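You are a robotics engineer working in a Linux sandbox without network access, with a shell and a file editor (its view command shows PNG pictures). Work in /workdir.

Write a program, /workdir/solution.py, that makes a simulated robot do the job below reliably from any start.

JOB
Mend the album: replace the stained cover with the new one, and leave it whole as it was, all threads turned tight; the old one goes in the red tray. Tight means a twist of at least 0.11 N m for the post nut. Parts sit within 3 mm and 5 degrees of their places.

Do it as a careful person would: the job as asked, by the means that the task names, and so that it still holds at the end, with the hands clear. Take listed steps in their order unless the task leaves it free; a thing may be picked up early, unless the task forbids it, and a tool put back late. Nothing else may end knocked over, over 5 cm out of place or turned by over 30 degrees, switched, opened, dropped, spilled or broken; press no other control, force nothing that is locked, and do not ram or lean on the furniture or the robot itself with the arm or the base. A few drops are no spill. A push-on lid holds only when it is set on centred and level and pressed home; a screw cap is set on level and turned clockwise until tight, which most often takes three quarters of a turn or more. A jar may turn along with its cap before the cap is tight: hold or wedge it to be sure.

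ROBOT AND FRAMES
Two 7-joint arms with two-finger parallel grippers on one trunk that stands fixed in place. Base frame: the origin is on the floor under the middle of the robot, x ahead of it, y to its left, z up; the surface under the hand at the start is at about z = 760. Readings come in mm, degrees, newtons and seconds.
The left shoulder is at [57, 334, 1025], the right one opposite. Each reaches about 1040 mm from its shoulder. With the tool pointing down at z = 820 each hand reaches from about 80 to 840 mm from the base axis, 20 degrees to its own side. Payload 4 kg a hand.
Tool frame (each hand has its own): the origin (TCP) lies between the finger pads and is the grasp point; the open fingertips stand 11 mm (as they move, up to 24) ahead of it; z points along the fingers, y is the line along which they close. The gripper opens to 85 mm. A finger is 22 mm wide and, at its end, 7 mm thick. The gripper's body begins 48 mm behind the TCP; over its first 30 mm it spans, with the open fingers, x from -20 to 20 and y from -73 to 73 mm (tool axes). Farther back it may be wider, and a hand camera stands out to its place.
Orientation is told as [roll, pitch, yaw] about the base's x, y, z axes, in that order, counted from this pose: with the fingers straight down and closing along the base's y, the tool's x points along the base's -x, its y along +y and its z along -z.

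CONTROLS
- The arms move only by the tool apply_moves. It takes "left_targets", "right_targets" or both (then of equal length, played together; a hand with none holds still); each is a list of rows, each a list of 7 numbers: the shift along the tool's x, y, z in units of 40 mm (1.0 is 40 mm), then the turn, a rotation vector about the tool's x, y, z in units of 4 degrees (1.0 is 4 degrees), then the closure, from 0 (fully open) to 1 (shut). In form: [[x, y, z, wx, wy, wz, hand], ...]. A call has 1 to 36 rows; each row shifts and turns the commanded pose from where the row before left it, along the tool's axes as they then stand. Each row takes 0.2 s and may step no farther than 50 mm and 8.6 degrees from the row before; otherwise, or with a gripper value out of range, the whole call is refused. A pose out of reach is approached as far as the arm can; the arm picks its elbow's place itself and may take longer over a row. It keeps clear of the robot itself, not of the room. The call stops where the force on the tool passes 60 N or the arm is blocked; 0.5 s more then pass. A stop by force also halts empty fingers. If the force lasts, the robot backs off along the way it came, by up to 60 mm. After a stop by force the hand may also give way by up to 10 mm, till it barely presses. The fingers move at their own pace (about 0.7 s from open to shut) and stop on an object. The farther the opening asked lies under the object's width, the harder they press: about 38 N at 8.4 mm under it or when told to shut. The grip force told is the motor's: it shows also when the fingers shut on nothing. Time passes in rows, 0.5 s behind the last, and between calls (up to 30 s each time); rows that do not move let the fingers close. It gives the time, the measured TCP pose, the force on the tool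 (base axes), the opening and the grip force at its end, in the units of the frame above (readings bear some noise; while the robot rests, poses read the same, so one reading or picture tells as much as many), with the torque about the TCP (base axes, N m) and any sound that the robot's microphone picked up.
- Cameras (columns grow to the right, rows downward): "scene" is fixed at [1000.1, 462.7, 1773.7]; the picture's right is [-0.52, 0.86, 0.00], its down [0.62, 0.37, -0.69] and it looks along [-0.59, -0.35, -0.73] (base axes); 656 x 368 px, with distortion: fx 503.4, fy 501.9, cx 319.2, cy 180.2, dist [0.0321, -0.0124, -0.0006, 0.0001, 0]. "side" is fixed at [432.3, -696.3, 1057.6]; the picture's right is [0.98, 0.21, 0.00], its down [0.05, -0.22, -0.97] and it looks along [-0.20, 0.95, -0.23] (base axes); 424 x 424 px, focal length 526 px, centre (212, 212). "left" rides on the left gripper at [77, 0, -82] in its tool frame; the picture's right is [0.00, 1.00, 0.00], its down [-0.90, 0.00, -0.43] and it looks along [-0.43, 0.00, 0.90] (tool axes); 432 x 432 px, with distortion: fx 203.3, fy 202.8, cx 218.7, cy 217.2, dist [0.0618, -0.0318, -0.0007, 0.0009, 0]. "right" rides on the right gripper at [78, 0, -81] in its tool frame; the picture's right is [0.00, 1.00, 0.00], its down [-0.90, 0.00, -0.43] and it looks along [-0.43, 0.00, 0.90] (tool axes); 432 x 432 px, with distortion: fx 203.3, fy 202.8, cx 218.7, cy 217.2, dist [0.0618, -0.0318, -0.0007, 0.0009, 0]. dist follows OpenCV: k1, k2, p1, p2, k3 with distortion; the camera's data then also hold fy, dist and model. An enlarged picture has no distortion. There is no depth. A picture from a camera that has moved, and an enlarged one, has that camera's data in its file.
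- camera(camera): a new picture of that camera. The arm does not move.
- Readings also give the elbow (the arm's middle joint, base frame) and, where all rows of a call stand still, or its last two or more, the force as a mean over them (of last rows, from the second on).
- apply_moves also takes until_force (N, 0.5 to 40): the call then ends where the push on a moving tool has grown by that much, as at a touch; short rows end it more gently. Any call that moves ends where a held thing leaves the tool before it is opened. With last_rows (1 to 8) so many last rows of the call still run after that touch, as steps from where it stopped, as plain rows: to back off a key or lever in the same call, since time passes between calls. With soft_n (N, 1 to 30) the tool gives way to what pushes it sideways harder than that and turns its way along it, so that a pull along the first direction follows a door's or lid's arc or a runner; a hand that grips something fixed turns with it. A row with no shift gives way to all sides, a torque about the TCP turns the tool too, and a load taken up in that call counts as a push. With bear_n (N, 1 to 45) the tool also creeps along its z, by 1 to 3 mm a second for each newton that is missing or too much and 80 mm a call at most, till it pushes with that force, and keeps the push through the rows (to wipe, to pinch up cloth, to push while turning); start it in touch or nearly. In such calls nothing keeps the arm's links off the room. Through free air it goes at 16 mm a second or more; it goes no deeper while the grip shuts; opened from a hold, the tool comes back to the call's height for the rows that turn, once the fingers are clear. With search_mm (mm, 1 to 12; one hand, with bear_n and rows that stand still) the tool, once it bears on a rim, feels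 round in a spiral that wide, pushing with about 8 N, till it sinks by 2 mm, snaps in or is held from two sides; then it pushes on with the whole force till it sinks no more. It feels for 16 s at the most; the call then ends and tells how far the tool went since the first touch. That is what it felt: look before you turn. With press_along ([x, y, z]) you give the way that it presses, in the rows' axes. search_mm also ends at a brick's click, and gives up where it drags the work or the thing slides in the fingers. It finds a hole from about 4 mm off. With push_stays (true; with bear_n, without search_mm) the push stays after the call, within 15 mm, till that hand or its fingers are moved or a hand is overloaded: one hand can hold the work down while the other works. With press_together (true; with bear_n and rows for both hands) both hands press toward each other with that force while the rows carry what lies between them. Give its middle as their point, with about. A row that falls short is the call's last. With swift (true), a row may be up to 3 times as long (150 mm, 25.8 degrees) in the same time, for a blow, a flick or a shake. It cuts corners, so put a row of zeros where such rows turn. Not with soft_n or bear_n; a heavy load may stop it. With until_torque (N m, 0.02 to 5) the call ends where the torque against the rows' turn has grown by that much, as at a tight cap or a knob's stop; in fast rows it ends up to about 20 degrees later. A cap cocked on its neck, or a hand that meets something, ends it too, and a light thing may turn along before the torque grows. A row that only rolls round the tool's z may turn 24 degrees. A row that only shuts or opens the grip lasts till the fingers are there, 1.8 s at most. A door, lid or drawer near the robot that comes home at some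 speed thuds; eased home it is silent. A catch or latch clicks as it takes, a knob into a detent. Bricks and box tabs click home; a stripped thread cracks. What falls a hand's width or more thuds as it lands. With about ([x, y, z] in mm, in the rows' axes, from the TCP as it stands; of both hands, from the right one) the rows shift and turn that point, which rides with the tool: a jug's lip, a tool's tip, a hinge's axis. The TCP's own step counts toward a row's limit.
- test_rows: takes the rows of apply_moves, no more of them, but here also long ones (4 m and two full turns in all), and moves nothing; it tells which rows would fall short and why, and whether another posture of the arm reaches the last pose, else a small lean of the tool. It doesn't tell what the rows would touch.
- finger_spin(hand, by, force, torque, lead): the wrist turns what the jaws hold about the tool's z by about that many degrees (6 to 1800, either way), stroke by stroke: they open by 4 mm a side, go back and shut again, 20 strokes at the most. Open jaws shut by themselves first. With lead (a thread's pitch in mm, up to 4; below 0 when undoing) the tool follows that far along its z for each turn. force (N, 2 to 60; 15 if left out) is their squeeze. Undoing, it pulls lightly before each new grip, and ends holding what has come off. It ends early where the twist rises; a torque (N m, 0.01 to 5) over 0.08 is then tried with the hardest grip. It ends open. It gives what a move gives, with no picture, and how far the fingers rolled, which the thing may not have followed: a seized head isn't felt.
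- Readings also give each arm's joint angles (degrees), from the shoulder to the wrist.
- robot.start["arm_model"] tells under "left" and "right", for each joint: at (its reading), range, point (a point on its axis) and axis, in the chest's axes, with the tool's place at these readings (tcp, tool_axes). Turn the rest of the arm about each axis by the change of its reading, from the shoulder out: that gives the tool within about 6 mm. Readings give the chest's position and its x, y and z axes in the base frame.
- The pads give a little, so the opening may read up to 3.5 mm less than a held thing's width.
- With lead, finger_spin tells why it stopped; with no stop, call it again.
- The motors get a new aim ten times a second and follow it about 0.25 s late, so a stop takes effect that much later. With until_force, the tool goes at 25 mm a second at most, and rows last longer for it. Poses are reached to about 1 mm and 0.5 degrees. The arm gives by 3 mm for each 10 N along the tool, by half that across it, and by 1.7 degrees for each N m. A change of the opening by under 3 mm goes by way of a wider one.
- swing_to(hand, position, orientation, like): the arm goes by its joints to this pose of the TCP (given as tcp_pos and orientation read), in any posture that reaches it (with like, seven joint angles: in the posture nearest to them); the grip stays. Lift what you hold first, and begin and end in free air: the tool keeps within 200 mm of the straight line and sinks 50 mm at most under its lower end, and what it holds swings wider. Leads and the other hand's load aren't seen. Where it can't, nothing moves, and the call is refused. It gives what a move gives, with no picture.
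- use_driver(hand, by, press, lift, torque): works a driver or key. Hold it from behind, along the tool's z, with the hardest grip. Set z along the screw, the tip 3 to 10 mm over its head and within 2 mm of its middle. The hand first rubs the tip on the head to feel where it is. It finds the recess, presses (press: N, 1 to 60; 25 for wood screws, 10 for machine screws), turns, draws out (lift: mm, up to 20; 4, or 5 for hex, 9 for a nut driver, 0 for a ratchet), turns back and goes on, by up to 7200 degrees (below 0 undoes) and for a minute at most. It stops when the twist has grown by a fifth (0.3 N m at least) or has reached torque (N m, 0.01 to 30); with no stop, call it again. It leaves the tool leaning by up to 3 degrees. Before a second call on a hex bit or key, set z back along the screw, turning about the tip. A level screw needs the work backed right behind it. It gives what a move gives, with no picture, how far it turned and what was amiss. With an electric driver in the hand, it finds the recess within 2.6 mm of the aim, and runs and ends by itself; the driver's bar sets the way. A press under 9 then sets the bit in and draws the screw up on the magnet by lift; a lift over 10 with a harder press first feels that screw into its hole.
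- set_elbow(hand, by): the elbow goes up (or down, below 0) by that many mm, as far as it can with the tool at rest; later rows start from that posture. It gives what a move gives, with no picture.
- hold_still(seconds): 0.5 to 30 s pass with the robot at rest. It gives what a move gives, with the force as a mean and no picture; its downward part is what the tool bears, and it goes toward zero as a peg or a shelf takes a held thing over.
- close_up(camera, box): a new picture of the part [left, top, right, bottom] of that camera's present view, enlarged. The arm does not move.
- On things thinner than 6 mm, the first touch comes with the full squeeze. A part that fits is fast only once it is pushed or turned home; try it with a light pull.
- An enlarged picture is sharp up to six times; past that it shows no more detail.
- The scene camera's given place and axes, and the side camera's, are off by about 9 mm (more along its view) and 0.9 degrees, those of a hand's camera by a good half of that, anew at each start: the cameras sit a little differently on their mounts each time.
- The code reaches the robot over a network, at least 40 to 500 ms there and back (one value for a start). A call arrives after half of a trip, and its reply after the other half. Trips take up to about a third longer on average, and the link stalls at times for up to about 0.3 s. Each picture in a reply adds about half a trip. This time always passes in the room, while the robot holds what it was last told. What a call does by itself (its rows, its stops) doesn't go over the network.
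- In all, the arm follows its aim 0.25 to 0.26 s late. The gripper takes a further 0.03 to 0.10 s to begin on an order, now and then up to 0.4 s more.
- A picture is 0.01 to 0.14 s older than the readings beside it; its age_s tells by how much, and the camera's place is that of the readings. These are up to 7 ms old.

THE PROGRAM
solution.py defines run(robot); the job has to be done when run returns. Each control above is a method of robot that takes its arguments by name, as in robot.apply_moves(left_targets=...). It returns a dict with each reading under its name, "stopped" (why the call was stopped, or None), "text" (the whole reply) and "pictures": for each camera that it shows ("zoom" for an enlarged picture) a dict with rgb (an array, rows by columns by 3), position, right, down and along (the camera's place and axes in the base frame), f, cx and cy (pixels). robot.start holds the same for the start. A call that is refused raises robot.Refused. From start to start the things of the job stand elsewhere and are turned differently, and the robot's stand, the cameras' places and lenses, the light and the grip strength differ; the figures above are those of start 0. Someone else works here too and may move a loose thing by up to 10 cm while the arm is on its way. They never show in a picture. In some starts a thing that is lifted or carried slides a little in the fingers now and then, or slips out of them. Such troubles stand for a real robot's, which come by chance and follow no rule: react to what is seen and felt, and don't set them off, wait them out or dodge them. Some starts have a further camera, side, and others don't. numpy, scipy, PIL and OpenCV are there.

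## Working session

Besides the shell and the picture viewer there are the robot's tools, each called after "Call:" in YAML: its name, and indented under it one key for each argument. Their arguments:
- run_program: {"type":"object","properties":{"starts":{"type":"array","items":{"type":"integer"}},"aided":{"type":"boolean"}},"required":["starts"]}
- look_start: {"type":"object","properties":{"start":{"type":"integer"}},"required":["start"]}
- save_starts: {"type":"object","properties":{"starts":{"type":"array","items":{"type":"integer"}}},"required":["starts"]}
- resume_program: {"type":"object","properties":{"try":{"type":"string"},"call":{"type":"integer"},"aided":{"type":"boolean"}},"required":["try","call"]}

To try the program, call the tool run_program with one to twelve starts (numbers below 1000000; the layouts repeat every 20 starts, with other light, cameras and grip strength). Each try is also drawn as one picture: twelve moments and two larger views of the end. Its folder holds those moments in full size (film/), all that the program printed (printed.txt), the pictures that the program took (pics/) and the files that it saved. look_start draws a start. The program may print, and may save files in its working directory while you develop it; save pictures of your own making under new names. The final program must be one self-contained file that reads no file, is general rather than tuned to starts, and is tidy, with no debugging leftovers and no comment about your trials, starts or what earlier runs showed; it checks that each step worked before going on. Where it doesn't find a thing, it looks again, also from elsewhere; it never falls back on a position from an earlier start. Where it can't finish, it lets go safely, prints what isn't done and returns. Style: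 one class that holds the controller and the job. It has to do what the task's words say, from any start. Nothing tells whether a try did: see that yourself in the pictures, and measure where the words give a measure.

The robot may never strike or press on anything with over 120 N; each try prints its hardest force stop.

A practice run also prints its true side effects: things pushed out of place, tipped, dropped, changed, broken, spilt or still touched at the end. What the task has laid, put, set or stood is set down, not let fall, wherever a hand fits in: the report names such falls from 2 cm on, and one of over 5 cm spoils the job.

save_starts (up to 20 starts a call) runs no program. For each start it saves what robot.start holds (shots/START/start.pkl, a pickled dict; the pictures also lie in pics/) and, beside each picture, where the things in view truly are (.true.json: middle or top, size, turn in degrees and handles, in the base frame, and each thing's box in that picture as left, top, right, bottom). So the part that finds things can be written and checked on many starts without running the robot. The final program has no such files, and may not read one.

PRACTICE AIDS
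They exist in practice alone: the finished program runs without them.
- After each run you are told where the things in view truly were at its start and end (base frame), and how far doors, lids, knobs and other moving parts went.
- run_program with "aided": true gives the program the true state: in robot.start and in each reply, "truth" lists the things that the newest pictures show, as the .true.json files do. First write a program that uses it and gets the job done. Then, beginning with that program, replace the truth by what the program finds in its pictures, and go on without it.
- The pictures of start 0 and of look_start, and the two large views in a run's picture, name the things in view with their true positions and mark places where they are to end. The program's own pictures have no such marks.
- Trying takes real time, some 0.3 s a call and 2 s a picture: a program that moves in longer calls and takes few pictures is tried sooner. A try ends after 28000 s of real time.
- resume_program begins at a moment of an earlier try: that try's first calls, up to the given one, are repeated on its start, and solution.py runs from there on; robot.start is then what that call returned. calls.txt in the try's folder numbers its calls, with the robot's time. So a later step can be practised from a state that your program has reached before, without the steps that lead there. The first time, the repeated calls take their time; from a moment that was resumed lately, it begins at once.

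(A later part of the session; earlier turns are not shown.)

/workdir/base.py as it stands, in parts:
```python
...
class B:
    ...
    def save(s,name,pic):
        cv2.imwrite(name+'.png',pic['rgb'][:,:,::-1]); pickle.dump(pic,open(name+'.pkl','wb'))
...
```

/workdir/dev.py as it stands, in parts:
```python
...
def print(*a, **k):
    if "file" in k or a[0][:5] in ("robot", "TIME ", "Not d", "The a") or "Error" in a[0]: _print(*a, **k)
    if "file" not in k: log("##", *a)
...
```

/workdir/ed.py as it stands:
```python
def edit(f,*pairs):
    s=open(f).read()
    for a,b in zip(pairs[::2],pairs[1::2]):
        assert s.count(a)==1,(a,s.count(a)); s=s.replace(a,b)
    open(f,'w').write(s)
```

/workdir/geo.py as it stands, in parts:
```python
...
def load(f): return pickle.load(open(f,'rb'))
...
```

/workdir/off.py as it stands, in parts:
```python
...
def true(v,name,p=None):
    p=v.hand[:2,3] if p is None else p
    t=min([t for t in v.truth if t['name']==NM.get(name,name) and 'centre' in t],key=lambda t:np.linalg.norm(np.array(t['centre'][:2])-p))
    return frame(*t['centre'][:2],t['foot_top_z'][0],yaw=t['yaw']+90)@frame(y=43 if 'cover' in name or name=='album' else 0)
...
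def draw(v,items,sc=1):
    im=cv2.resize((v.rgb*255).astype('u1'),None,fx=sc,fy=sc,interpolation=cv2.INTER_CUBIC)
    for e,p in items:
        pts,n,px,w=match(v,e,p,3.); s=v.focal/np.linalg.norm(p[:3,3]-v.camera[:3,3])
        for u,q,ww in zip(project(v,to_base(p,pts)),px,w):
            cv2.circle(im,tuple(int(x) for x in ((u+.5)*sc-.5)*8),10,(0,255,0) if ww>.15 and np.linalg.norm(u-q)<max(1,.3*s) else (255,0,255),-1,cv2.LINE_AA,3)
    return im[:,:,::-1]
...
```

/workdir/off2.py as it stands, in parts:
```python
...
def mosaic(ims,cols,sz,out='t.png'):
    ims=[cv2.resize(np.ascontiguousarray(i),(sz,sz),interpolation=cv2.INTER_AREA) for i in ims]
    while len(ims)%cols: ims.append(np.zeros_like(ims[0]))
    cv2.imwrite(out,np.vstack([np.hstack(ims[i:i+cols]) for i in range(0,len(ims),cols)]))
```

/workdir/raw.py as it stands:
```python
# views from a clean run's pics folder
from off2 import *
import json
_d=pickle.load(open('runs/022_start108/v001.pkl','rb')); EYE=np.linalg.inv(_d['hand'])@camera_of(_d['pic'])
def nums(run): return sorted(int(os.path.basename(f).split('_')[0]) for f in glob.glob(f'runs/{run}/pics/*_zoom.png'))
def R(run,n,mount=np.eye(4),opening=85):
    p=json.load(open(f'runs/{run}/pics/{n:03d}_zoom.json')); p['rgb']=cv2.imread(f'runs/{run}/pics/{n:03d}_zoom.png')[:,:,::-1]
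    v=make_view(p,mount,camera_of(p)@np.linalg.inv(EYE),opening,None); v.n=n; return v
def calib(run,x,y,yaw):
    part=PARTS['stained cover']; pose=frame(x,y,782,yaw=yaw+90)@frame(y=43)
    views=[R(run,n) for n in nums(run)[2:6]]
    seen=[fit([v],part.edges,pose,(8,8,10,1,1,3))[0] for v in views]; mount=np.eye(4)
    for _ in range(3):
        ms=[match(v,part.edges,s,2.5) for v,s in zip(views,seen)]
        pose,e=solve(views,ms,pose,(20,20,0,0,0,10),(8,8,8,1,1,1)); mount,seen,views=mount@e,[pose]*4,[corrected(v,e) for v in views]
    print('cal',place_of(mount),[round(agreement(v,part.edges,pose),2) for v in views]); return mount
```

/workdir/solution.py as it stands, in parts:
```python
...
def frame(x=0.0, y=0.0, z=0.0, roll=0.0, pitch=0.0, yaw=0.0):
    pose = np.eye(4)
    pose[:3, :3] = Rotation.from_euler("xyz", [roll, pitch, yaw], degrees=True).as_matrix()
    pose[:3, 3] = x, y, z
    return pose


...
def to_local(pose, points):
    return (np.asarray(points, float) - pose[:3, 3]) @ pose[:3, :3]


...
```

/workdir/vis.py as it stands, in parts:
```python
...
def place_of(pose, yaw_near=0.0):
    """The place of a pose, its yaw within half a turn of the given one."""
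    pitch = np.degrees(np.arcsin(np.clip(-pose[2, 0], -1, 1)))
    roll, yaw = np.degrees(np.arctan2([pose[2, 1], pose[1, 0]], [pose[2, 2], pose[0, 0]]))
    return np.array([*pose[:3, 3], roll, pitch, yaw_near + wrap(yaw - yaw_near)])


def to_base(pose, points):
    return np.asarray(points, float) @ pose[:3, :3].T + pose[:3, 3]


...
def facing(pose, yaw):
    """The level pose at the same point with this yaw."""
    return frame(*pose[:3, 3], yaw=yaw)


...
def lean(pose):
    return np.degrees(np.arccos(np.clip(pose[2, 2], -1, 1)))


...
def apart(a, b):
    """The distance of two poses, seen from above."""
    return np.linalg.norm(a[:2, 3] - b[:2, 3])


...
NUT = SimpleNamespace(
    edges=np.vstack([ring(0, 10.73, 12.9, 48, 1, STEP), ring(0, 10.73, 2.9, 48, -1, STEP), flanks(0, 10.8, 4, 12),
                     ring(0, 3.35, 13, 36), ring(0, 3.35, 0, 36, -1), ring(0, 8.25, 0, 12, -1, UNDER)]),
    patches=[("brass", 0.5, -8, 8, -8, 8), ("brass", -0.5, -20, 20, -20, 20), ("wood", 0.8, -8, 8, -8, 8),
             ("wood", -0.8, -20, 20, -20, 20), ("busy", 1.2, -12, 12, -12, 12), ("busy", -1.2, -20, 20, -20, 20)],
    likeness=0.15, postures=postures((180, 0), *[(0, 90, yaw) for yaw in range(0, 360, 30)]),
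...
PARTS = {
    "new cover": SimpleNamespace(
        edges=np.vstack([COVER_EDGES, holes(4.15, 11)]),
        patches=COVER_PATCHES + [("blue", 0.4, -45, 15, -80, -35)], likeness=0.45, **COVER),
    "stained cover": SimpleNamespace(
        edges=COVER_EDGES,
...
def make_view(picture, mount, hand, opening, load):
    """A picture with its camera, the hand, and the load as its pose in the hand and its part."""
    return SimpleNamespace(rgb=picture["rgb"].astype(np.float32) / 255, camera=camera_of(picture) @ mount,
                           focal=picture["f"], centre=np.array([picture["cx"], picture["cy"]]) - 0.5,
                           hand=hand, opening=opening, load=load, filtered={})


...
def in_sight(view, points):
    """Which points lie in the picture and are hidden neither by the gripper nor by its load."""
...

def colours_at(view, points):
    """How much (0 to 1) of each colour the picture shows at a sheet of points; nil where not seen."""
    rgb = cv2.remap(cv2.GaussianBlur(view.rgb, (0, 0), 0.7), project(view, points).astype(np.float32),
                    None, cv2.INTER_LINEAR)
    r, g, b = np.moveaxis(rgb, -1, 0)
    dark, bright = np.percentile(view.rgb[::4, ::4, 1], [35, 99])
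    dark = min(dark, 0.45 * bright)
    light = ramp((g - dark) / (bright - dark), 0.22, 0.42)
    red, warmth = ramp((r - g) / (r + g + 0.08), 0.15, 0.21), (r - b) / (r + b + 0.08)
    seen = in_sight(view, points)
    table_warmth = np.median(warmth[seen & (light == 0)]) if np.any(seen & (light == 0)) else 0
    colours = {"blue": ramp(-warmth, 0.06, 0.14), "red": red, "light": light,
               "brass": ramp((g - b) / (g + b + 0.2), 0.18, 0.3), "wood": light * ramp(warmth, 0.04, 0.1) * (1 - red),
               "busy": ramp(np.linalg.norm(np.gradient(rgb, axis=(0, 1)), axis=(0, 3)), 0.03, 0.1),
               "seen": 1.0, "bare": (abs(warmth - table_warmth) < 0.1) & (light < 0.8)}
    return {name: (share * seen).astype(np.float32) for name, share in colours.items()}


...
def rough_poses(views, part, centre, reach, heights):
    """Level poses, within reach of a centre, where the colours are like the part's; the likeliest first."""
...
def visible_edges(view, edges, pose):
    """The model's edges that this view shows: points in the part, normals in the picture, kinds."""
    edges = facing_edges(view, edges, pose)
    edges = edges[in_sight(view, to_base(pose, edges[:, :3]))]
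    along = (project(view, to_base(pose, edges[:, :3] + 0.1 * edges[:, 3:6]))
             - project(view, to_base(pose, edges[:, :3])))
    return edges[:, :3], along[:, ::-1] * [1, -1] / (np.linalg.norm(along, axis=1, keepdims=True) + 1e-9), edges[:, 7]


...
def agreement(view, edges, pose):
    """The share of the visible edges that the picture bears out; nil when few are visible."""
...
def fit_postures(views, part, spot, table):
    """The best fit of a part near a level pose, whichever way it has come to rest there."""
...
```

View /workdir/runs/032_start306/film.png

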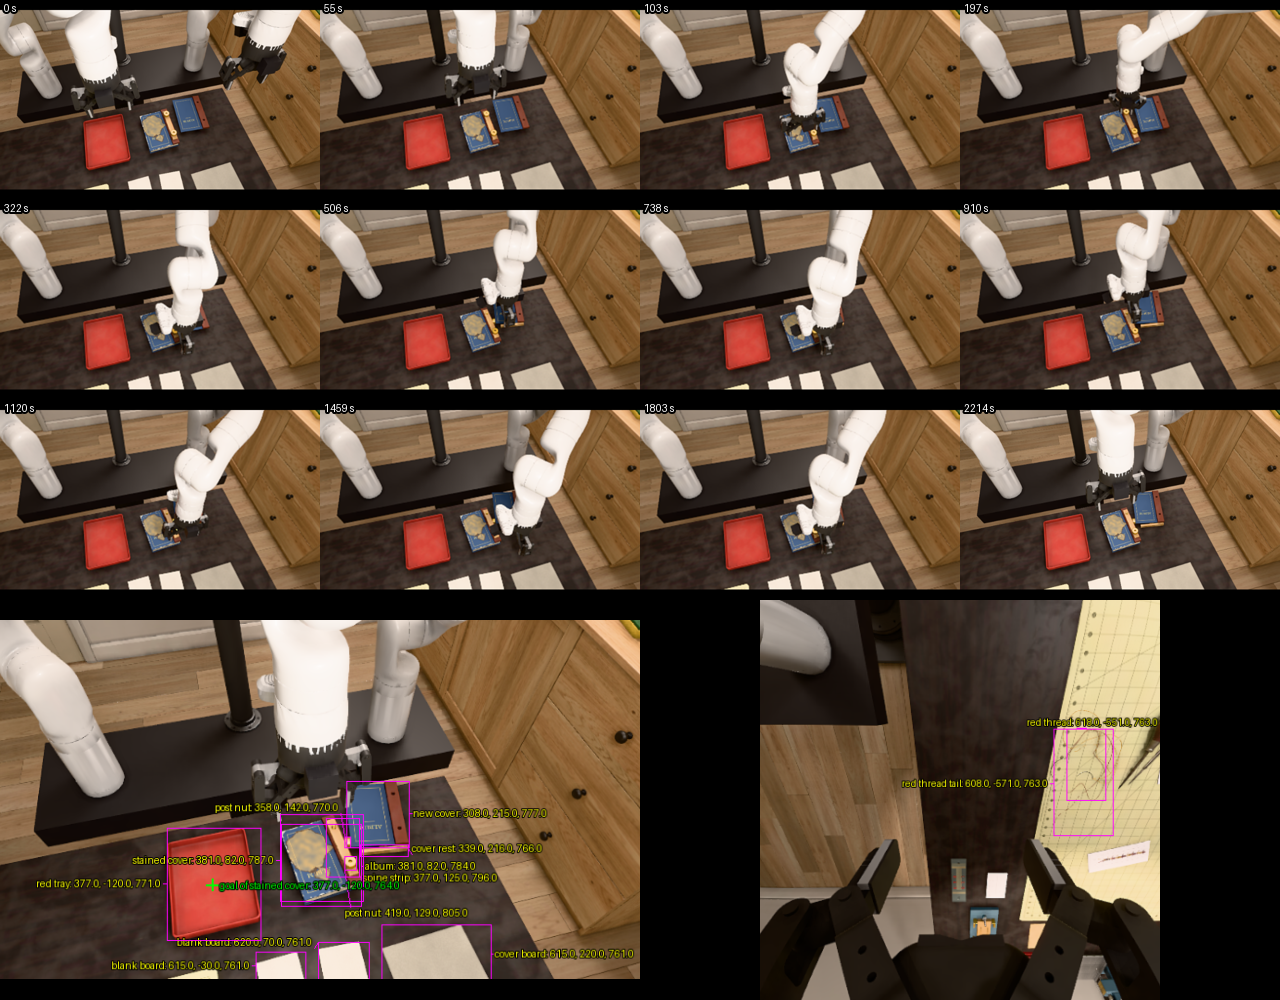

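```bash
cd /workdir && python - <<'E'
import re
L=[l.split() for l in open('runs/032_start306/calls.txt')]
print(' '.join(f"{l[0]}:{l[1]}{l[3][0]}" for l in L[85:260]))
E
ls runs/032_start306/pics | grep png | sed -n 18,100p | tr '\n' ' ' | sed 's/_zoom.png//g'
```

```text
86:182.6a 87:182.9c 88:184.6a 89:185.9a 90:187.1a 91:191.6a 92:196.7a 93:197.0c 94:198.7a 95:200.1a 96:201.4a 97:202.8a 98:207.3a 99:210.0a 100:211.4a 101:216.4a 102:216.7c 103:218.4a 104:219.6a 105:223.8a 106:226.4a 107:227.8a 108:231.7a 109:233.1a 110:234.6a 111:236.2a 112:241.6a 113:241.9c 114:245.1a 115:245.4c 116:246.7a 117:248.5a 118:248.8c 119:251.3a 120:251.6c 121:255.3a 122:255.6c 123:257.9a 124:258.1c 125:259.6a 126:263.2a 127:263.5c 128:266.0a 129:266.2c 130:270.2a 131:270.4c 132:273.0a 133:273.3c 134:280.7a 135:284.3a 136:284.6c 137:287.1a 138:287.4c 139:291.3a 140:291.6c 141:294.1a 142:294.4c 143:301.8a 144:305.4a 145:305.6c 146:308.2a 147:308.4c 148:312.1a 149:312.4c 150:314.7a 151:315.0c 152:322.3a 153:325.8a 154:326.1c 155:327.4a 156:329.4a 157:332.9a 158:335.9a 159:337.3a 160:339.3a 161:340.9a 162:344.5a 163:344.8c 164:348.0a 165:348.2c 166:349.6a 167:351.4a 168:351.6c 169:354.2a 170:354.5c 171:358.4a 172:358.6c 173:361.0a 174:361.2c 175:362.7a 176:366.2a 177:366.5c 178:369.1a 179:369.3c 180:373.0a 181:373.3c 182:375.6a 183:375.9c 184:383.4a 185:386.9a 186:387.2c 187:389.9a 188:390.2c 189:393.9a 190:394.2c 191:396.5a 192:396.8c 193:404.2a 194:407.8a 195:408.1c 196:410.4a 197:410.7c 198:414.4a 199:414.7c 200:417.2a 201:417.5c 202:424.7a 203:428.2a 204:428.5c 205:429.9a 206:431.8a 207:435.4a 208:438.3a 209:440.5a 210:446.3a 211:448.3a 212:450.1a 213:453.7a 214:454.0c 215:456.5a 216:456.8c 217:460.5a 218:460.8c 219:463.1a 220:463.4c 221:464.8a 222:468.4a 223:468.7c 224:471.2a 225:471.5c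 226:475.2a 227:475.5c 228:477.8a 229:478.1c 230:485.2a 231:488.8a 232:489.0c 233:491.6a 234:491.8c 235:495.6a 236:495.8c 237:498.1a 238:498.4c 239:505.6a 240:509.2a 241:509.4c 242:512.0a 243:512.2c 244:516.2a 245:516.5c 246:518.8a 247:519.1c 248:526.5a 249:530.1a 250:530.4c 251:531.6a 252:534.4a 253:534.7c 254:537.0a 255:537.3c 256:541.0a 257:541.3c 258:543.6a 259:543.9c 260:545.4a
055 057 060 064 067 069 074 077 084 090 097 1000 1002 1004 1007 1009 1011 1013 1017 1019 1021 1023 1026 1028 1030 1032 1035 1038 103 1040 1042 1044 1047 1049 1051 1053 1056 1058 1060 1062 1066 1068 1070 1072 1075 1077 1079 1081 1084 1086 1088 1090 1093 1095 1097 1099 1102 1104 1106 1108 111 118 129 142 144 147 150 152 154 158 160 162 164 168 170 172 174 178 180 182 184 188 198 
```

```bash
cd /workdir && python - <<'E'
from raw import *
run='032_start306'
N=nums(run); print(N[18:100])
sel=[129,142,144,147,150,152,158,160,162,164,188,198]
sel+= [n for n in N if n>198][:4]+[n for n in N if n>238][:14]
print(sel)
ims=[]
for n in sel:
    im=cv2.imread(f'runs/{run}/pics/{n:03d}_zoom.png'); cv2.putText(im,str(n),(10,50),0,1.6,(0,255,0),3); ims.append(im)
mosaic(ims,6,250)
E
```

```text
[69, 74, 77, 84, 90, 97, 103, 111, 118, 129, 142, 144, 147, 150, 152, 154, 158, 160, 162, 164, 168, 170, 172, 174, 178, 180, 182, 184, 188, 198, 200, 203, 205, 208, 210, 213, 215, 217, 219, 223, 225, 227, 229, 233, 235, 237, 239, 243, 254, 256, 258, 260, 263, 265, 267, 270, 273, 275, 277, 279, 283, 285, 287, 289, 292, 296, 298, 300, 302, 305, 307, 309, 311, 315, 317, 319, 321, 324, 326, 329, 331, 334]
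[129, 142, 144, 147, 150, 152, 158, 160, 162, 164, 188, 198, 200, 203, 205, 208, 239, 243, 254, 256, 258, 260, 263, 265, 267, 270, 273, 275, 277, 279]
```

View /workdir/t.png

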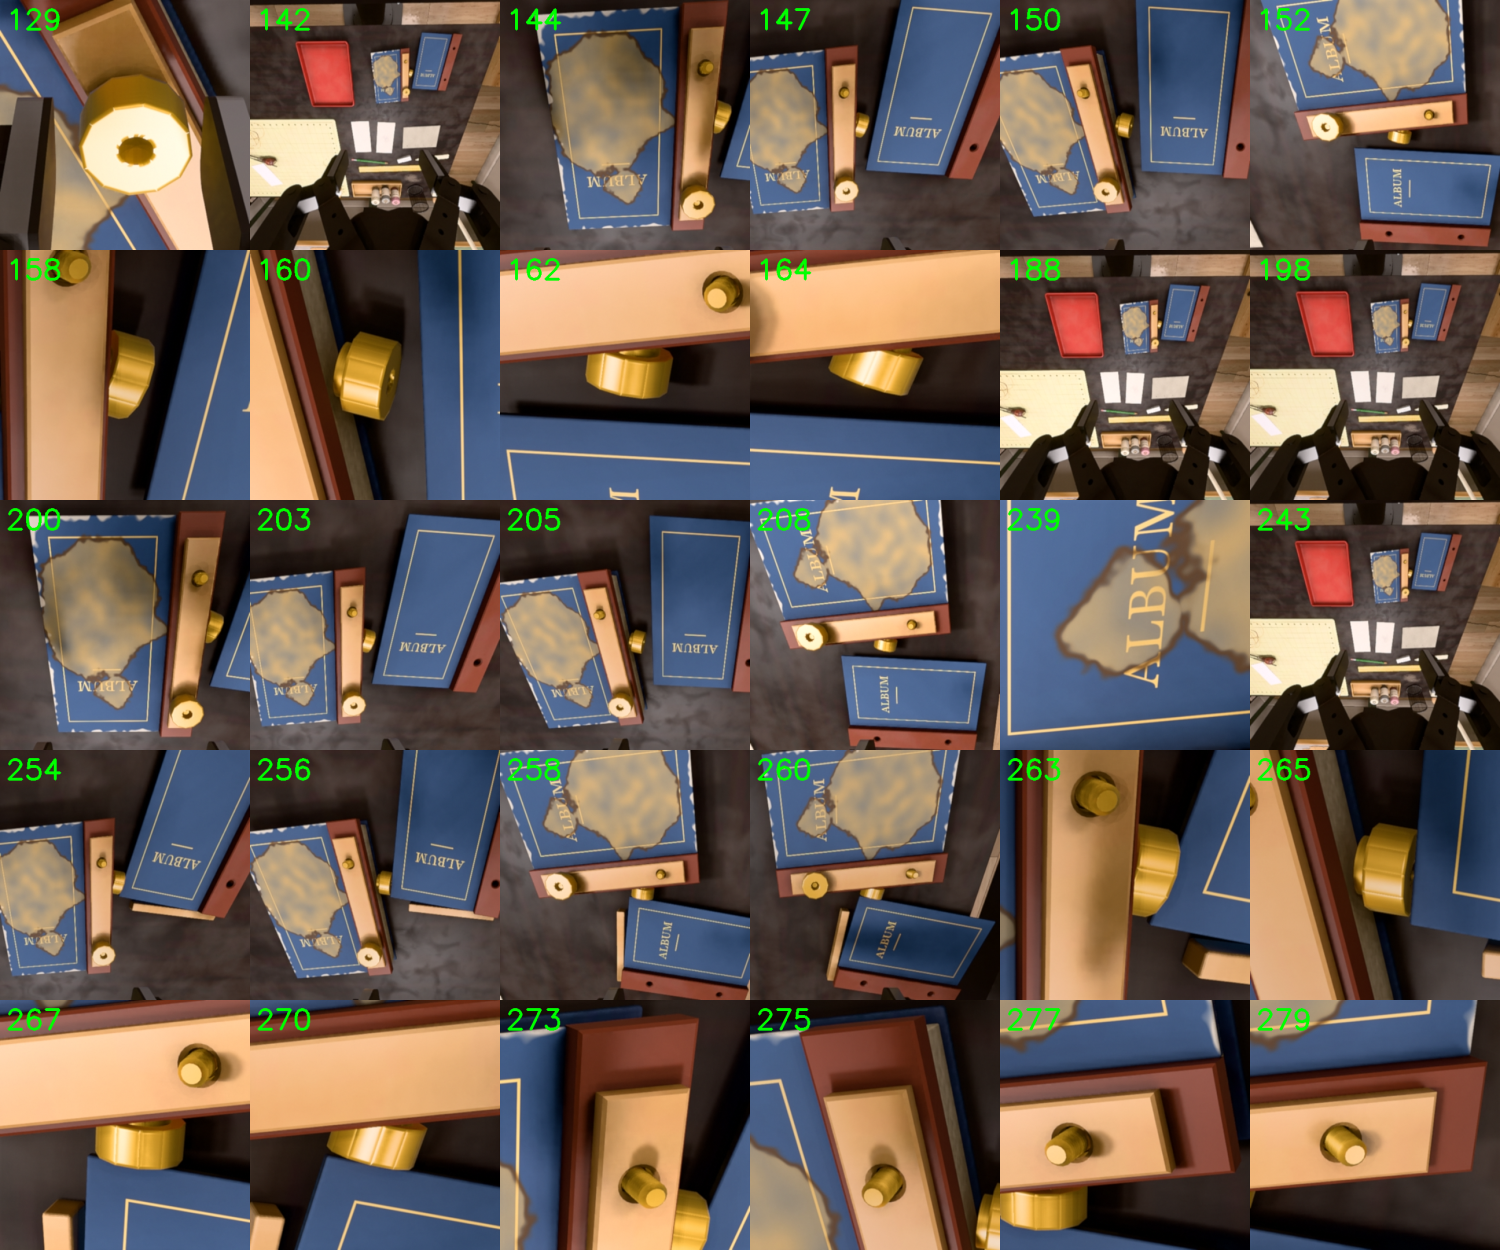

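```bash
cd /workdir && cat > t17.py <<'E'
from raw import *
run='032_start306'
m=calib(run,385,77,-87); np.save('m306.npy',m)
ims=[]
for wide,close in (((147,150,152,154),(158,160,162,164)),((203,205,208,210),(213,215,217,219)),((254,256,258,260),(263,265,267,270))):
    W=[R(run,n,m) for n in wide]; C=[R(run,n,m) for n in close]
    spots=rough_poses(W,NUT,np.array([358,135,770.]),110,760+np.arange(0,48,6))
    print([place_of(s)[:3] for s in spots])
    s=min(spots,key=lambda s:np.linalg.norm(s[:2,3]-(365,142)))
    p,q=fit_postures(C,NUT,s,760)
    print(place_of(p),q,lean(p),to_base(p,[0,0,6.5]),[round(agreement(v,NUT.edges,p),2) for v in C])
    ims+=[draw(v,[(NUT.edges,p)]) for v in C]
mosaic(ims,4,330)
E
python t17.py
```

```text
cal [ -5.14  -5.66 -14.07   0.15  -0.31   0.13] [0.93, 0.84, 0.96, 0.87]
[array([366.5, 148. , 766. ]), array([420.5, 128.5, 802. ]), array([327.5, 119.5, 790. ]), array([419.,  82., 778.]), array([342.5, 121. , 790. ]), array([393.5, 125.5, 790. ])]
[ 364.48  136.86  769.69 -156.22   89.94  -81.46] 0.7224671916010499 90.05880776581715 [366.19 143.13 769.68] [0.42, 0.67, 0.52, 0.59]
[array([366.5, 146.5, 766. ]), array([419., 127., 802.]), array([327.5, 119.5, 790. ]), array([419.,  82., 778.]), array([395. , 125.5, 790. ]), array([342.5, 121. , 790. ])]
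[ 364.49  136.86  770.54 -144.05   89.82  -69.06] 0.71 90.14248556082873 [366.18 143.13 770.53] [0.31, 0.72, 0.54, 0.65]
[array([420.5, 127. , 802. ]), array([359., 142., 766.]), array([326. , 119.5, 790. ]), array([419.,  82., 778.]), array([395. , 125.5, 790. ]), array([387.5, 175. , 760. ])]
[ 356.44  135.86  770.46 -171.78   88.21  -92.37] 0.4652690782073294 91.76750811696968 [357.63 142.24 770.26] [0.28, 0.5, 0.32, 0.35]
```

View /workdir/t.png

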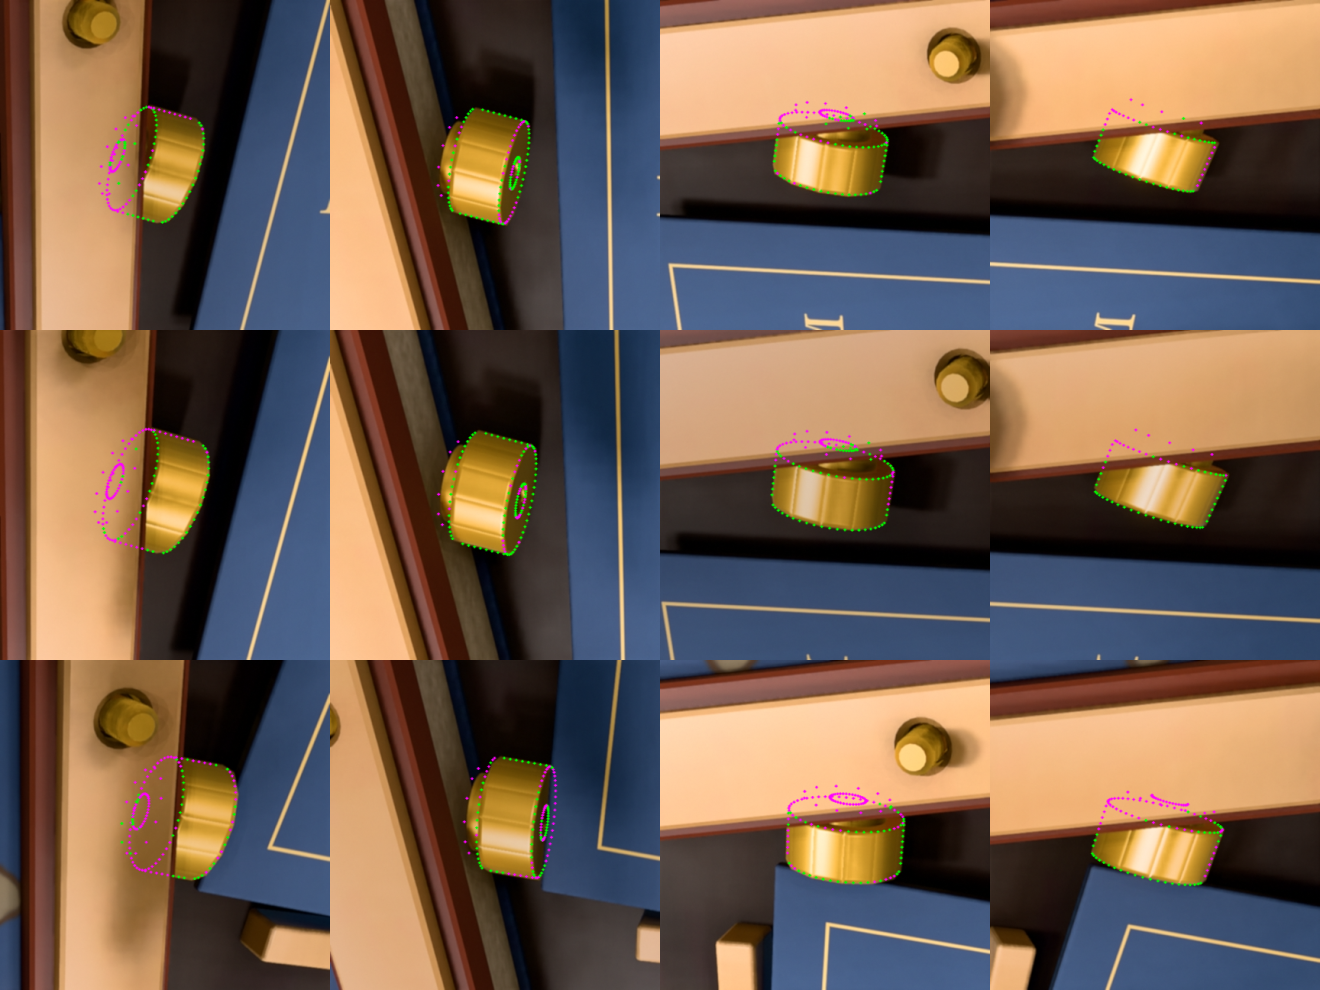

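```bash
cd /workdir && cat dev.py x9.py t16.py lg sm.sh ed.py; ls shots | tr '\n' ' '
```

```text
# ---- development wrapper (not part of the final program) ----
import pickle, time, sys, traceback
np.set_printoptions(precision=1, suppress=True, linewidth=200)
_fit, _fit_postures = fit, fit_postures
LOG = open("log.txt", "w")
def log(*a): print(*a, file=LOG, flush=True)
_print = print
def print(*a, **k):
    if "file" in k or a[0][:5] in ("robot", "TIME ", "Not d", "The a") or "Error" in a[0]: _print(*a, **k)
    if "file" not in k: log("##", *a)
NM = {"strip": "spine strip", "near nut": "post nut", "far nut": "post nut", "tray": "red tray"}
QUIET = [0]
def report(tag, views, name, pose, p, q):
    e = ""
    c = [t for v in views for t in v.truth if t["name"] == NM.get(name, name) and "centre" in t]
    if c:
        mid = to_base(p, middle_of(PARTS[name])); t = min(c, key=lambda t: np.linalg.norm(np.array(t["centre"]) - mid))
        e = f"err {mid - t['centre']} yaw {wrap(heading(p) - t.get('yaw', 0) - 90):.1f} tilt {t.get('tilt')}"
    log(f"      {tag} v{[v.n for v in views]} {name} q={q:.2f} {place_of(p)} moved {place_of(np.linalg.inv(pose) @ p)} {e}" + (f" lean {lean(p):.0f}" if lean(p) > 2 else ""))
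def fit(views, edges, pose, spreads):
    p, q = _fit(views, edges, pose, spreads)
    if not QUIET[0]: report("fit", views, next((n for n, t in PARTS.items() if getattr(t, "edges", None) is edges), "posts"), pose, p, q)
    return p, q
def fit_postures(views, part, spot, table):
    QUIET[0] = 1; p, q = _fit_postures(views, part, spot, table); QUIET[0] = 0
    report("fit", views, next((n for n, t in PARTS.items() if t is part), "strip"), spot, p @ ON_EDGE if part is STRIP_ON_EDGE else p, q); return p, q
_fit_propped = fit_propped
def fit_propped(views, part, spot):
    QUIET[0] = 1; p, q = _fit_propped(views, part, spot); QUIET[0] = 0
    report("fit", views, next(n for n, t in PARTS.items() if t is part), spot, p, q); return p, q
class Dev(AlbumMender):
    n = 0; depth = 0; calls = 0; faults = {}; rng = np.random.default_rng(0)
    def look(self, points=None):
        v = super().look(points); Dev.n += 1; v.n = Dev.n; v.truth = self.robot.last.get("truth", [])
        pic = self.robot.last["pictures"]["zoom"]
        pickle.dump(dict(pic=pic, hand=v.hand, mount=self.mount, opening=v.opening, load=(self.in_hand, self.load), truth=v.truth, poses=dict(self.poses), table=self.table), open(f"v{v.n:03d}.pkl", "wb"))
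        return v
    def state(self, tag):
        log("   STATE", tag, [(t["name"][:9], t["centre"], t.get("yaw"), t.get("tilt")) for t in self.look().truth if t["name"] in ("post nut", "album", "spine strip") and "centre" in t])
    def drop_now(self, rows):
        k = int(self.rng.integers(1, len(rows))); name = self.load; self.load = None
        cl = float(np.clip(0.99 - (PARTS[name].width + 12) / 88.5, 0, 1))
        self.read(self.robot.apply_moves(left_targets=np.array((rows[:k] + [r[:6] + [cl] for r in (rows[k:] + self.pause(3))[:3]])[-36:]).tolist()))
        self.play(self.pause(3)); self.unsure.add(name); self.fallen.add(name)
        raise RuntimeError(f"INJECTED drop of the {name} at {self.aim[:3].round()}")
    def play(self, rows, **o):
        if self.load and not o and 4 < len(rows) < 34 and self.faults.get(self.load, 0) > 0 and sys._getframe(1).f_code.co_name in ("fly", "rise") and self.rng.random() < self.chance:
            self.faults[self.load] -= 1; self.drop_now(rows)
        if self.reply["t"] > getattr(self, "limit", 1500): raise KeyboardInterrupt
        try: return super().play(rows, **o)
        finally:
            r = self.reply; Dev.calls += 1
            if o or r["stopped"] or "reach" in r["text"] or sys._getframe(1).f_code.co_name == "is_threaded" and len(rows) > 6:
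                log(f"      play t={r['t']} {len(rows)} {({k: v for k, v in o.items() if k != 'about'})} {self.aim} F{r.get('left_mean force', r['left_contact_force'])} T{r['left_torque'][2]} op {r['left_opening']} {(r['stopped'] or '')[-50:]} {'REACH' if 'reach' in r['text'] else ''}")
    def settle(self, target, tol):
        c = Dev.calls; super().settle(target, tol)
        log(f"      settle {tol} n={Dev.calls - c} {np.round(place_of(target, self.aim[YAW]) - self.aim, 2).tolist()}")
def traced(name):
    f = getattr(Dev, name)
    def g(self, *a, **k):
        if name == "best_grasp" and sys._getframe(1).f_code.co_name != "pick": return f(self, *a, **k)
        log("  " * Dev.depth + f"{name} {[x for x in a if isinstance(x, str)]} t={self.reply['t']}"); Dev.depth += 1
        try:
            r = f(self, *a, **k)
            if name == "best_grasp": log("  " * Dev.depth + f"clearance {r[1]:.1f} {place_of(r[0])}")
            elif name == "free_spots": log("  " * Dev.depth + f"spot {place_of(r[0])}")
            elif name == "gauge_nut": log("  " * Dev.depth + f"in hand {self.in_hand[:3, 3]}")
            elif r is not None: log("  " * Dev.depth + f"{name} -> {place_of(r) if isinstance(r, np.ndarray) and r.shape == (4, 4) else r}")
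            if name == "grip": log("  " * Dev.depth + f"opening {self.reply['left_opening']}")
            if name == "swing": log("   joints", self.reply[a[0] + "_joint angles"], self.reply[a[0] + "_elbow"], self.reply["stopped"])
            if name == "calibrate": log("table", self.table, "mount", place_of(self.mount), "right", self.reply["right_joint angles"], self.reply["right_elbow"])
            return r
        finally: Dev.depth -= 1
    setattr(Dev, name, g)
for _n in "get_ready touch_table calibrate find_supply take_off discard put_on screw_on check_album unscrew start_nut tighten is_threaded pick set_down let_go free_spots examine best_grasp lower_on_posts pull_clear turn_over gauge_nut way_out swing knock_over draw_down".split(): traced(_n)
class Tap:
    def __init__(s, r): s.r = r; s.start = r.start if "left" in r.start.get("pictures", {}) else r.camera(camera="left"); s.Refused = r.Refused
    def __getattr__(s, n): return getattr(s.r, n)
    def close_up(s, **k): s.last = s.r.close_up(**k); return s.last
STARTS = np.array([[461,288,1056],[469,275,1074],[433,329,1090],[443,123,1044],[488,393,1058],[494,226,1014],[547,393,1003],[472,414,1062],[505,371,1097],[442,126,1065],[525,281,1019],[472,270,1104],[489,388,1029],[522,347,1002],[415,197,1111],[483,250,1042],[486,243,1041],[508,193,1008],[506,198,1048],[486,242,1061]])
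def run(robot):
    t = time.time(); m = Dev(Tap(robot)); k = int(np.linalg.norm(STARTS - robot.start["left_tcp_pos"], axis=1).argmin()); log("layout", k, robot.start["left_tcp_pos"])
    m.rng = np.random.default_rng(int(m.robot.start["pictures"]["left"]["rgb"].sum()))
    try: experiment(m, k)
    except KeyboardInterrupt: print("TIME LIMIT")
    except Exception: print(traceback.format_exc()[-300:])
    print("robot time", m.reply["t"], "real", round(time.time() - t), "views", Dev.n, "calls", Dev.calls)
def experiment(m, k):
    m.limit = 1200; name = "strip"
    for s in [(m.get_ready, "stained cover"), (m.find, "tray"), (m.find_supply, "new cover"), (m.take_off, "near nut"), (m.take_off, "far nut")]: m.attempt(*s)
    def fetch(n): m.find_album(); m.find(n); m.pick(n); m.sight_load()
    for i in range(12):
        if not m.attempt(fetch, name) or m.reply["t"] > 1000: break
        d, dx, dyaw = m.rng.choice([m.rng.uniform(-18, -6), m.rng.uniform(-18, -6), m.rng.uniform(5, 20)]), m.rng.uniform(-25, 25), m.rng.normal(0, 5)
        try:
            m.travel(m.poses["album"] @ frame(dx, d, 58, yaw=dyaw) @ np.linalg.inv(m.in_hand))
            m.load = None; m.set_opening(34); m.play(m.pause(3)); log(f"## DROP d={d:.0f}")
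        except RuntimeError as e: log("## natural", e); m.let_go()
        m.unsure.add(name)
    print("robot ok", i, m.load)
import re,sys,glob
for f in sorted(glob.glob(f'runs/{sys.argv[1]}_*/log.txt')):
    out=[]; on=False
    for i,l in enumerate(open(f),1):
        if l.startswith('## DROP'): on=True; out.append(f"\n  @{i} "+l[8:].strip())
        elif not on: continue
        elif 'tipped up' in l: out.append('PUSH')
        elif 'propped' in l: out.append('DRAW')
        elif l.startswith('## No room'): out.append('PULL')
        elif l.startswith('## ') and 'robot' not in l: out.append('['+l[3:].replace('Trouble: ','').replace('the new cover ','').strip()[:28]+']')
        elif m:=re.search(r"fit v\[(\d+), .*? q=([\d.]+) .* tilt (\d+)(?: lean (\d+))?",l): out.append(f"v{m[1]}:q{m[2][1:]}:{m[3]}/{m[4]}" if float(m[2])>.7 else 'x')
        elif m:=re.match(r"\s*clearance (\S+)",l): out.append('c'+m[1])
        elif m:=re.search(r"fit v\[(\d+)\] (?:new cover|strip) q=([\d.]+)",l): out.append(f"s{m[2][1:]}")
    print(f[5:17],' '.join(out))
#!/bin/bash
# lg run from to
sed -n "$2,$3p" runs/$1/log.txt | grep -v hand/picture | sed -E "s/ +/ /g; s/\[ /[/g; s/ moved \[[^]]*\]//; s/ tilt (0|None)//; s/'//g; s/ -?0\. -?0\. / /g; s/es on the row.*//; s/until_/u/g" | cut -c1-150
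#!/bin/bash
for d in runs/$1_*; do echo "== ${d##*start} $(grep -nE "^## " $d/log.txt | grep -vE "robot time" | sed -E "s/## (Trouble: )?//; s/INJECTED drop of the/DROP/; s/ at \[.*//; s/ out of the fingers//; s/; looking for it//" | cut -c1-60 | tr '\n' ' ')"; done
def edit(f,*pairs):
    s=open(f).read()
    for a,b in zip(pairs[::2],pairs[1::2]):
        assert s.count(a)==1,(a,s.count(a)); s=s.replace(a,b)
    open(f,'w').write(s)
0 1 10 11 12 13 14 15 16 17 18 19 2 3 4 5 6 7 8 9 
```

```bash
cd /workdir && cat > t18.py <<'E'
import json,glob,os
from solution import *
np.set_printoptions(precision=0,suppress=True)
def lay(s):
    out={}
    for f in glob.glob(f'shots/{s}/pics/*.true.json'):
        d=json.load(open(f)); d=d if isinstance(d,list) else d.get('things',d)
        for t in d:
            if 'centre' in t and t['name'] in('album','new cover','red tray'):
                out[t['name']]=frame(*t['centre'][:2],t['foot_top_z'][0],yaw=t['yaw']+90)@frame(y=0 if 'tray' in t['name'] else 43)
    return out
def dist(pts,pose,box):
    x,y,_=to_local(pose,pts).T; return np.hypot(np.max([box[0]-x,x-box[1],0*x],0),np.max([box[2]-y,y-box[3],0*x],0))
if __name__=='__main__':
  for s in sorted(map(int,os.listdir('shots'))):
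    L=lay(s)
    if len(L)<3: print(s,list(L)); continue
    sp=to_base(L['album'],[[x,12,0] for x in(-75,-42,0,42,75)]); fe=to_base(L['album'],[[x,-98,0] for x in(-75,0,75)])
    print(s,'spine gap',dist(sp,L['new cover'],(-75,75,-98,12)),'tray gap',dist(fe,L['red tray'],(-95,95,-75,75)))
E
python t18.py
```

```text
0 spine gap [ 50.  58.  76. 109. 138.] tray gap [109.  79.  50.]
1 spine gap [ 81.  82.  85.  90. 105.] tray gap [69. 75. 89.]
2 spine gap [133. 102.  63.  35.  27.] tray gap [ 40.  83. 126.]
3 spine gap [69. 67. 66. 65. 65.] tray gap [74. 56. 37.]
4 spine gap [40. 36. 30. 25. 42.] tray gap [ 93. 101. 109.]
5 spine gap [ 65.  78.  98. 127. 154.] tray gap [109.  66.  23.]
6 spine gap [34. 30. 25. 24. 49.] tray gap [63. 67. 71.]
7 spine gap [54. 38. 51. 75. 95.] tray gap [70. 54. 39.]
8 spine gap [52. 37. 25. 54. 84.] tray gap [107. 104. 103.]
9 spine gap [ 61.  72.  86.  99. 114.] tray gap [85. 59. 34.]
10 spine gap [108.  90.  68.  45.  28.] tray gap [ 55.  77. 102.]
11 spine gap [131. 118. 101.  85.  84.] tray gap [48. 63. 81.]
12 spine gap [83. 79. 75. 71. 68.] tray gap [81. 73. 65.]
13 spine gap [114.  95.  84.  75.  68.] tray gap [ 41.  84. 131.]
14 spine gap [99. 72. 40. 39. 58.] tray gap [94. 95. 96.]
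15 spine gap [ 39.  53.  84. 115. 140.] tray gap [107.  83.  59.]
16 spine gap [63. 59. 53. 56. 76.] tray gap [ 99. 100. 109.]
17 spine gap [108.  85.  65.  46.  31.] tray gap [ 46.  74. 104.]
18 spine gap [148. 128. 104.  79.  61.] tray gap [ 30.  69. 115.]
19 spine gap [96. 79. 57. 34. 24.] tray gap [29. 34. 39.]
```

```bash
cd /workdir && python - <<'E'
from ed import edit
edit('vis.py',
'''                           hand=hand, opening=opening, load=load, filtered={})''',
'''                           hand=hand, opening=opening, load=load, screens=[], filtered={})''',
'''def colours_at(view, points):''',
'''def screened(view, points):
    """Which points lie behind one of the view's screens, each a pose and a box."""
    behind = np.zeros(len(points), bool)
    for pose, box in view.screens:
        starts, eye = to_local(pose, points), to_local(pose, view.camera[:3, 3])
        crossings = (np.reshape(box, (3, 1, 2)).T - starts) / (eye - starts + 1e-9)
        entry, leaving = crossings.min(0).max(1), crossings.max(0).min(1)
        behind |= (0 < entry) & (entry < leaving)
    return behind


def colours_at(view, points):''',
'''    edges = edges[in_sight(view, to_base(pose, edges[:, :3]))]
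''',
'''    points = to_base(pose, edges[:, :3])
    edges = edges[in_sight(view, points) & ~screened(view, points)]
''')
E
cat > t17.py <<'E'
from raw import *
run='032_start306'
m=np.load('m306.npy')
alb=frame(381,82,760,yaw=5)@frame(y=43); nc=frame(341,215,772,yaw=-4)@frame(y=43)
P={'album':alb,'stained cover':alb@frame(z=22),'strip':alb@frame(z=33),'new cover':nc,'far nut':alb@frame(42,0,39)}
scr=[(p,b) for n,p in P.items() for b in PARTS[n].boxes]
N=nums(run); ims=[]
for first in (147,203,254):
    i=N.index(first); W=[R(run,n,m) for n in N[i:i+4]]
    spots=[s for s in rough_poses(W,NUT,np.array([358,135,770.]),110,760+np.arange(0,48,6)) if apart(s,P['far nut'])>15][:3]
    for k,s in enumerate(spots):
        C=[R(run,n,m) for n in N[i+4+4*k:i+8+4*k]]
        for use in (0,1):
            for v in C: v.screens=scr if use else []
            t=time.time(); p,q=fit_postures(C,NUT,facing(s,5),760)
            print(first,k,use,place_of(p)[:3],round(q,2),round(lean(p)),[round(agreement(v,NUT.edges,p),2) for v in C],round(time.time()-t,1))
E
python t17.py
```

```text
147 0 0 [364.48 136.86 769.69] 0.72 90 [0.42, 0.67, 0.52, 0.59] 6.3
147 0 1 [364.46 136.86 769.67] 0.88 90 [0.72, 0.68, 0.78, 0.78] 2.1
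147 1 0 [326.44 124.64 798.45] 0.56 99 [0.48, 0.32, 0.54, 0.43] 6.5
147 1 1 [326.42 124.62 798.47] 0.54 99 [0.48, 0.32, 0.53, 0.43] 5.8
147 2 0 [407.85  78.65 782.52] 0.44 75 [0.5, 0.21, 0.37, 0.19] 6.1
147 2 1 [414.94  77.35 776.16] 0.69 97 [0.1, 0.58, 0.19, 0.0] 5.7
203 0 0 [364.5  136.86 770.55] 0.71 90 [0.31, 0.71, 0.54, 0.65] 6.4
203 0 1 [364.46 136.84 770.48] 0.86 90 [0.72, 0.71, 0.84, 0.95] 2.0
203 1 0 [326.62 124.91 799.02] 0.5 104 [0.5, 0.29, 0.44, 0.22] 6.3
203 1 1 [314.08 120.63 789.81] 0.55 82 [0.37, 0.32, 0.48, 0.44] 5.9
203 2 0 [407.99  78.51 782.18] 0.48 74 [0.48, 0.28, 0.44, 0.19] 6.4
203 2 1 [413.64  76.25 775.14] 0.65 94 [0.3, 0.26, 0.0, 0.0] 5.7
254 0 0 [356.46 135.87 770.49] 0.46 92 [0.27, 0.54, 0.36, 0.37] 6.5
254 0 1 [359.35 151.62 770.22] 0.72 89 [0.83, 0.38, 0.73, 0.74] 5.6
254 1 0 [326.37 125.56 798.38] 0.53 105 [0.38, 0.36, 0.43, 0.57] 6.4
254 1 1 [326.44 125.03 797.94] 0.5 100 [0.39, 0.34, 0.52, 0.47] 5.9
254 2 0 [423.87  75.45 784.26] 0.47 102 [0.31, 0.49, 0.35, 0.27] 6.6
254 2 1 [418.82  68.84 778.74] 0.51 109 [0.38, 0.0, 0.38, 0.0] 5.8
```

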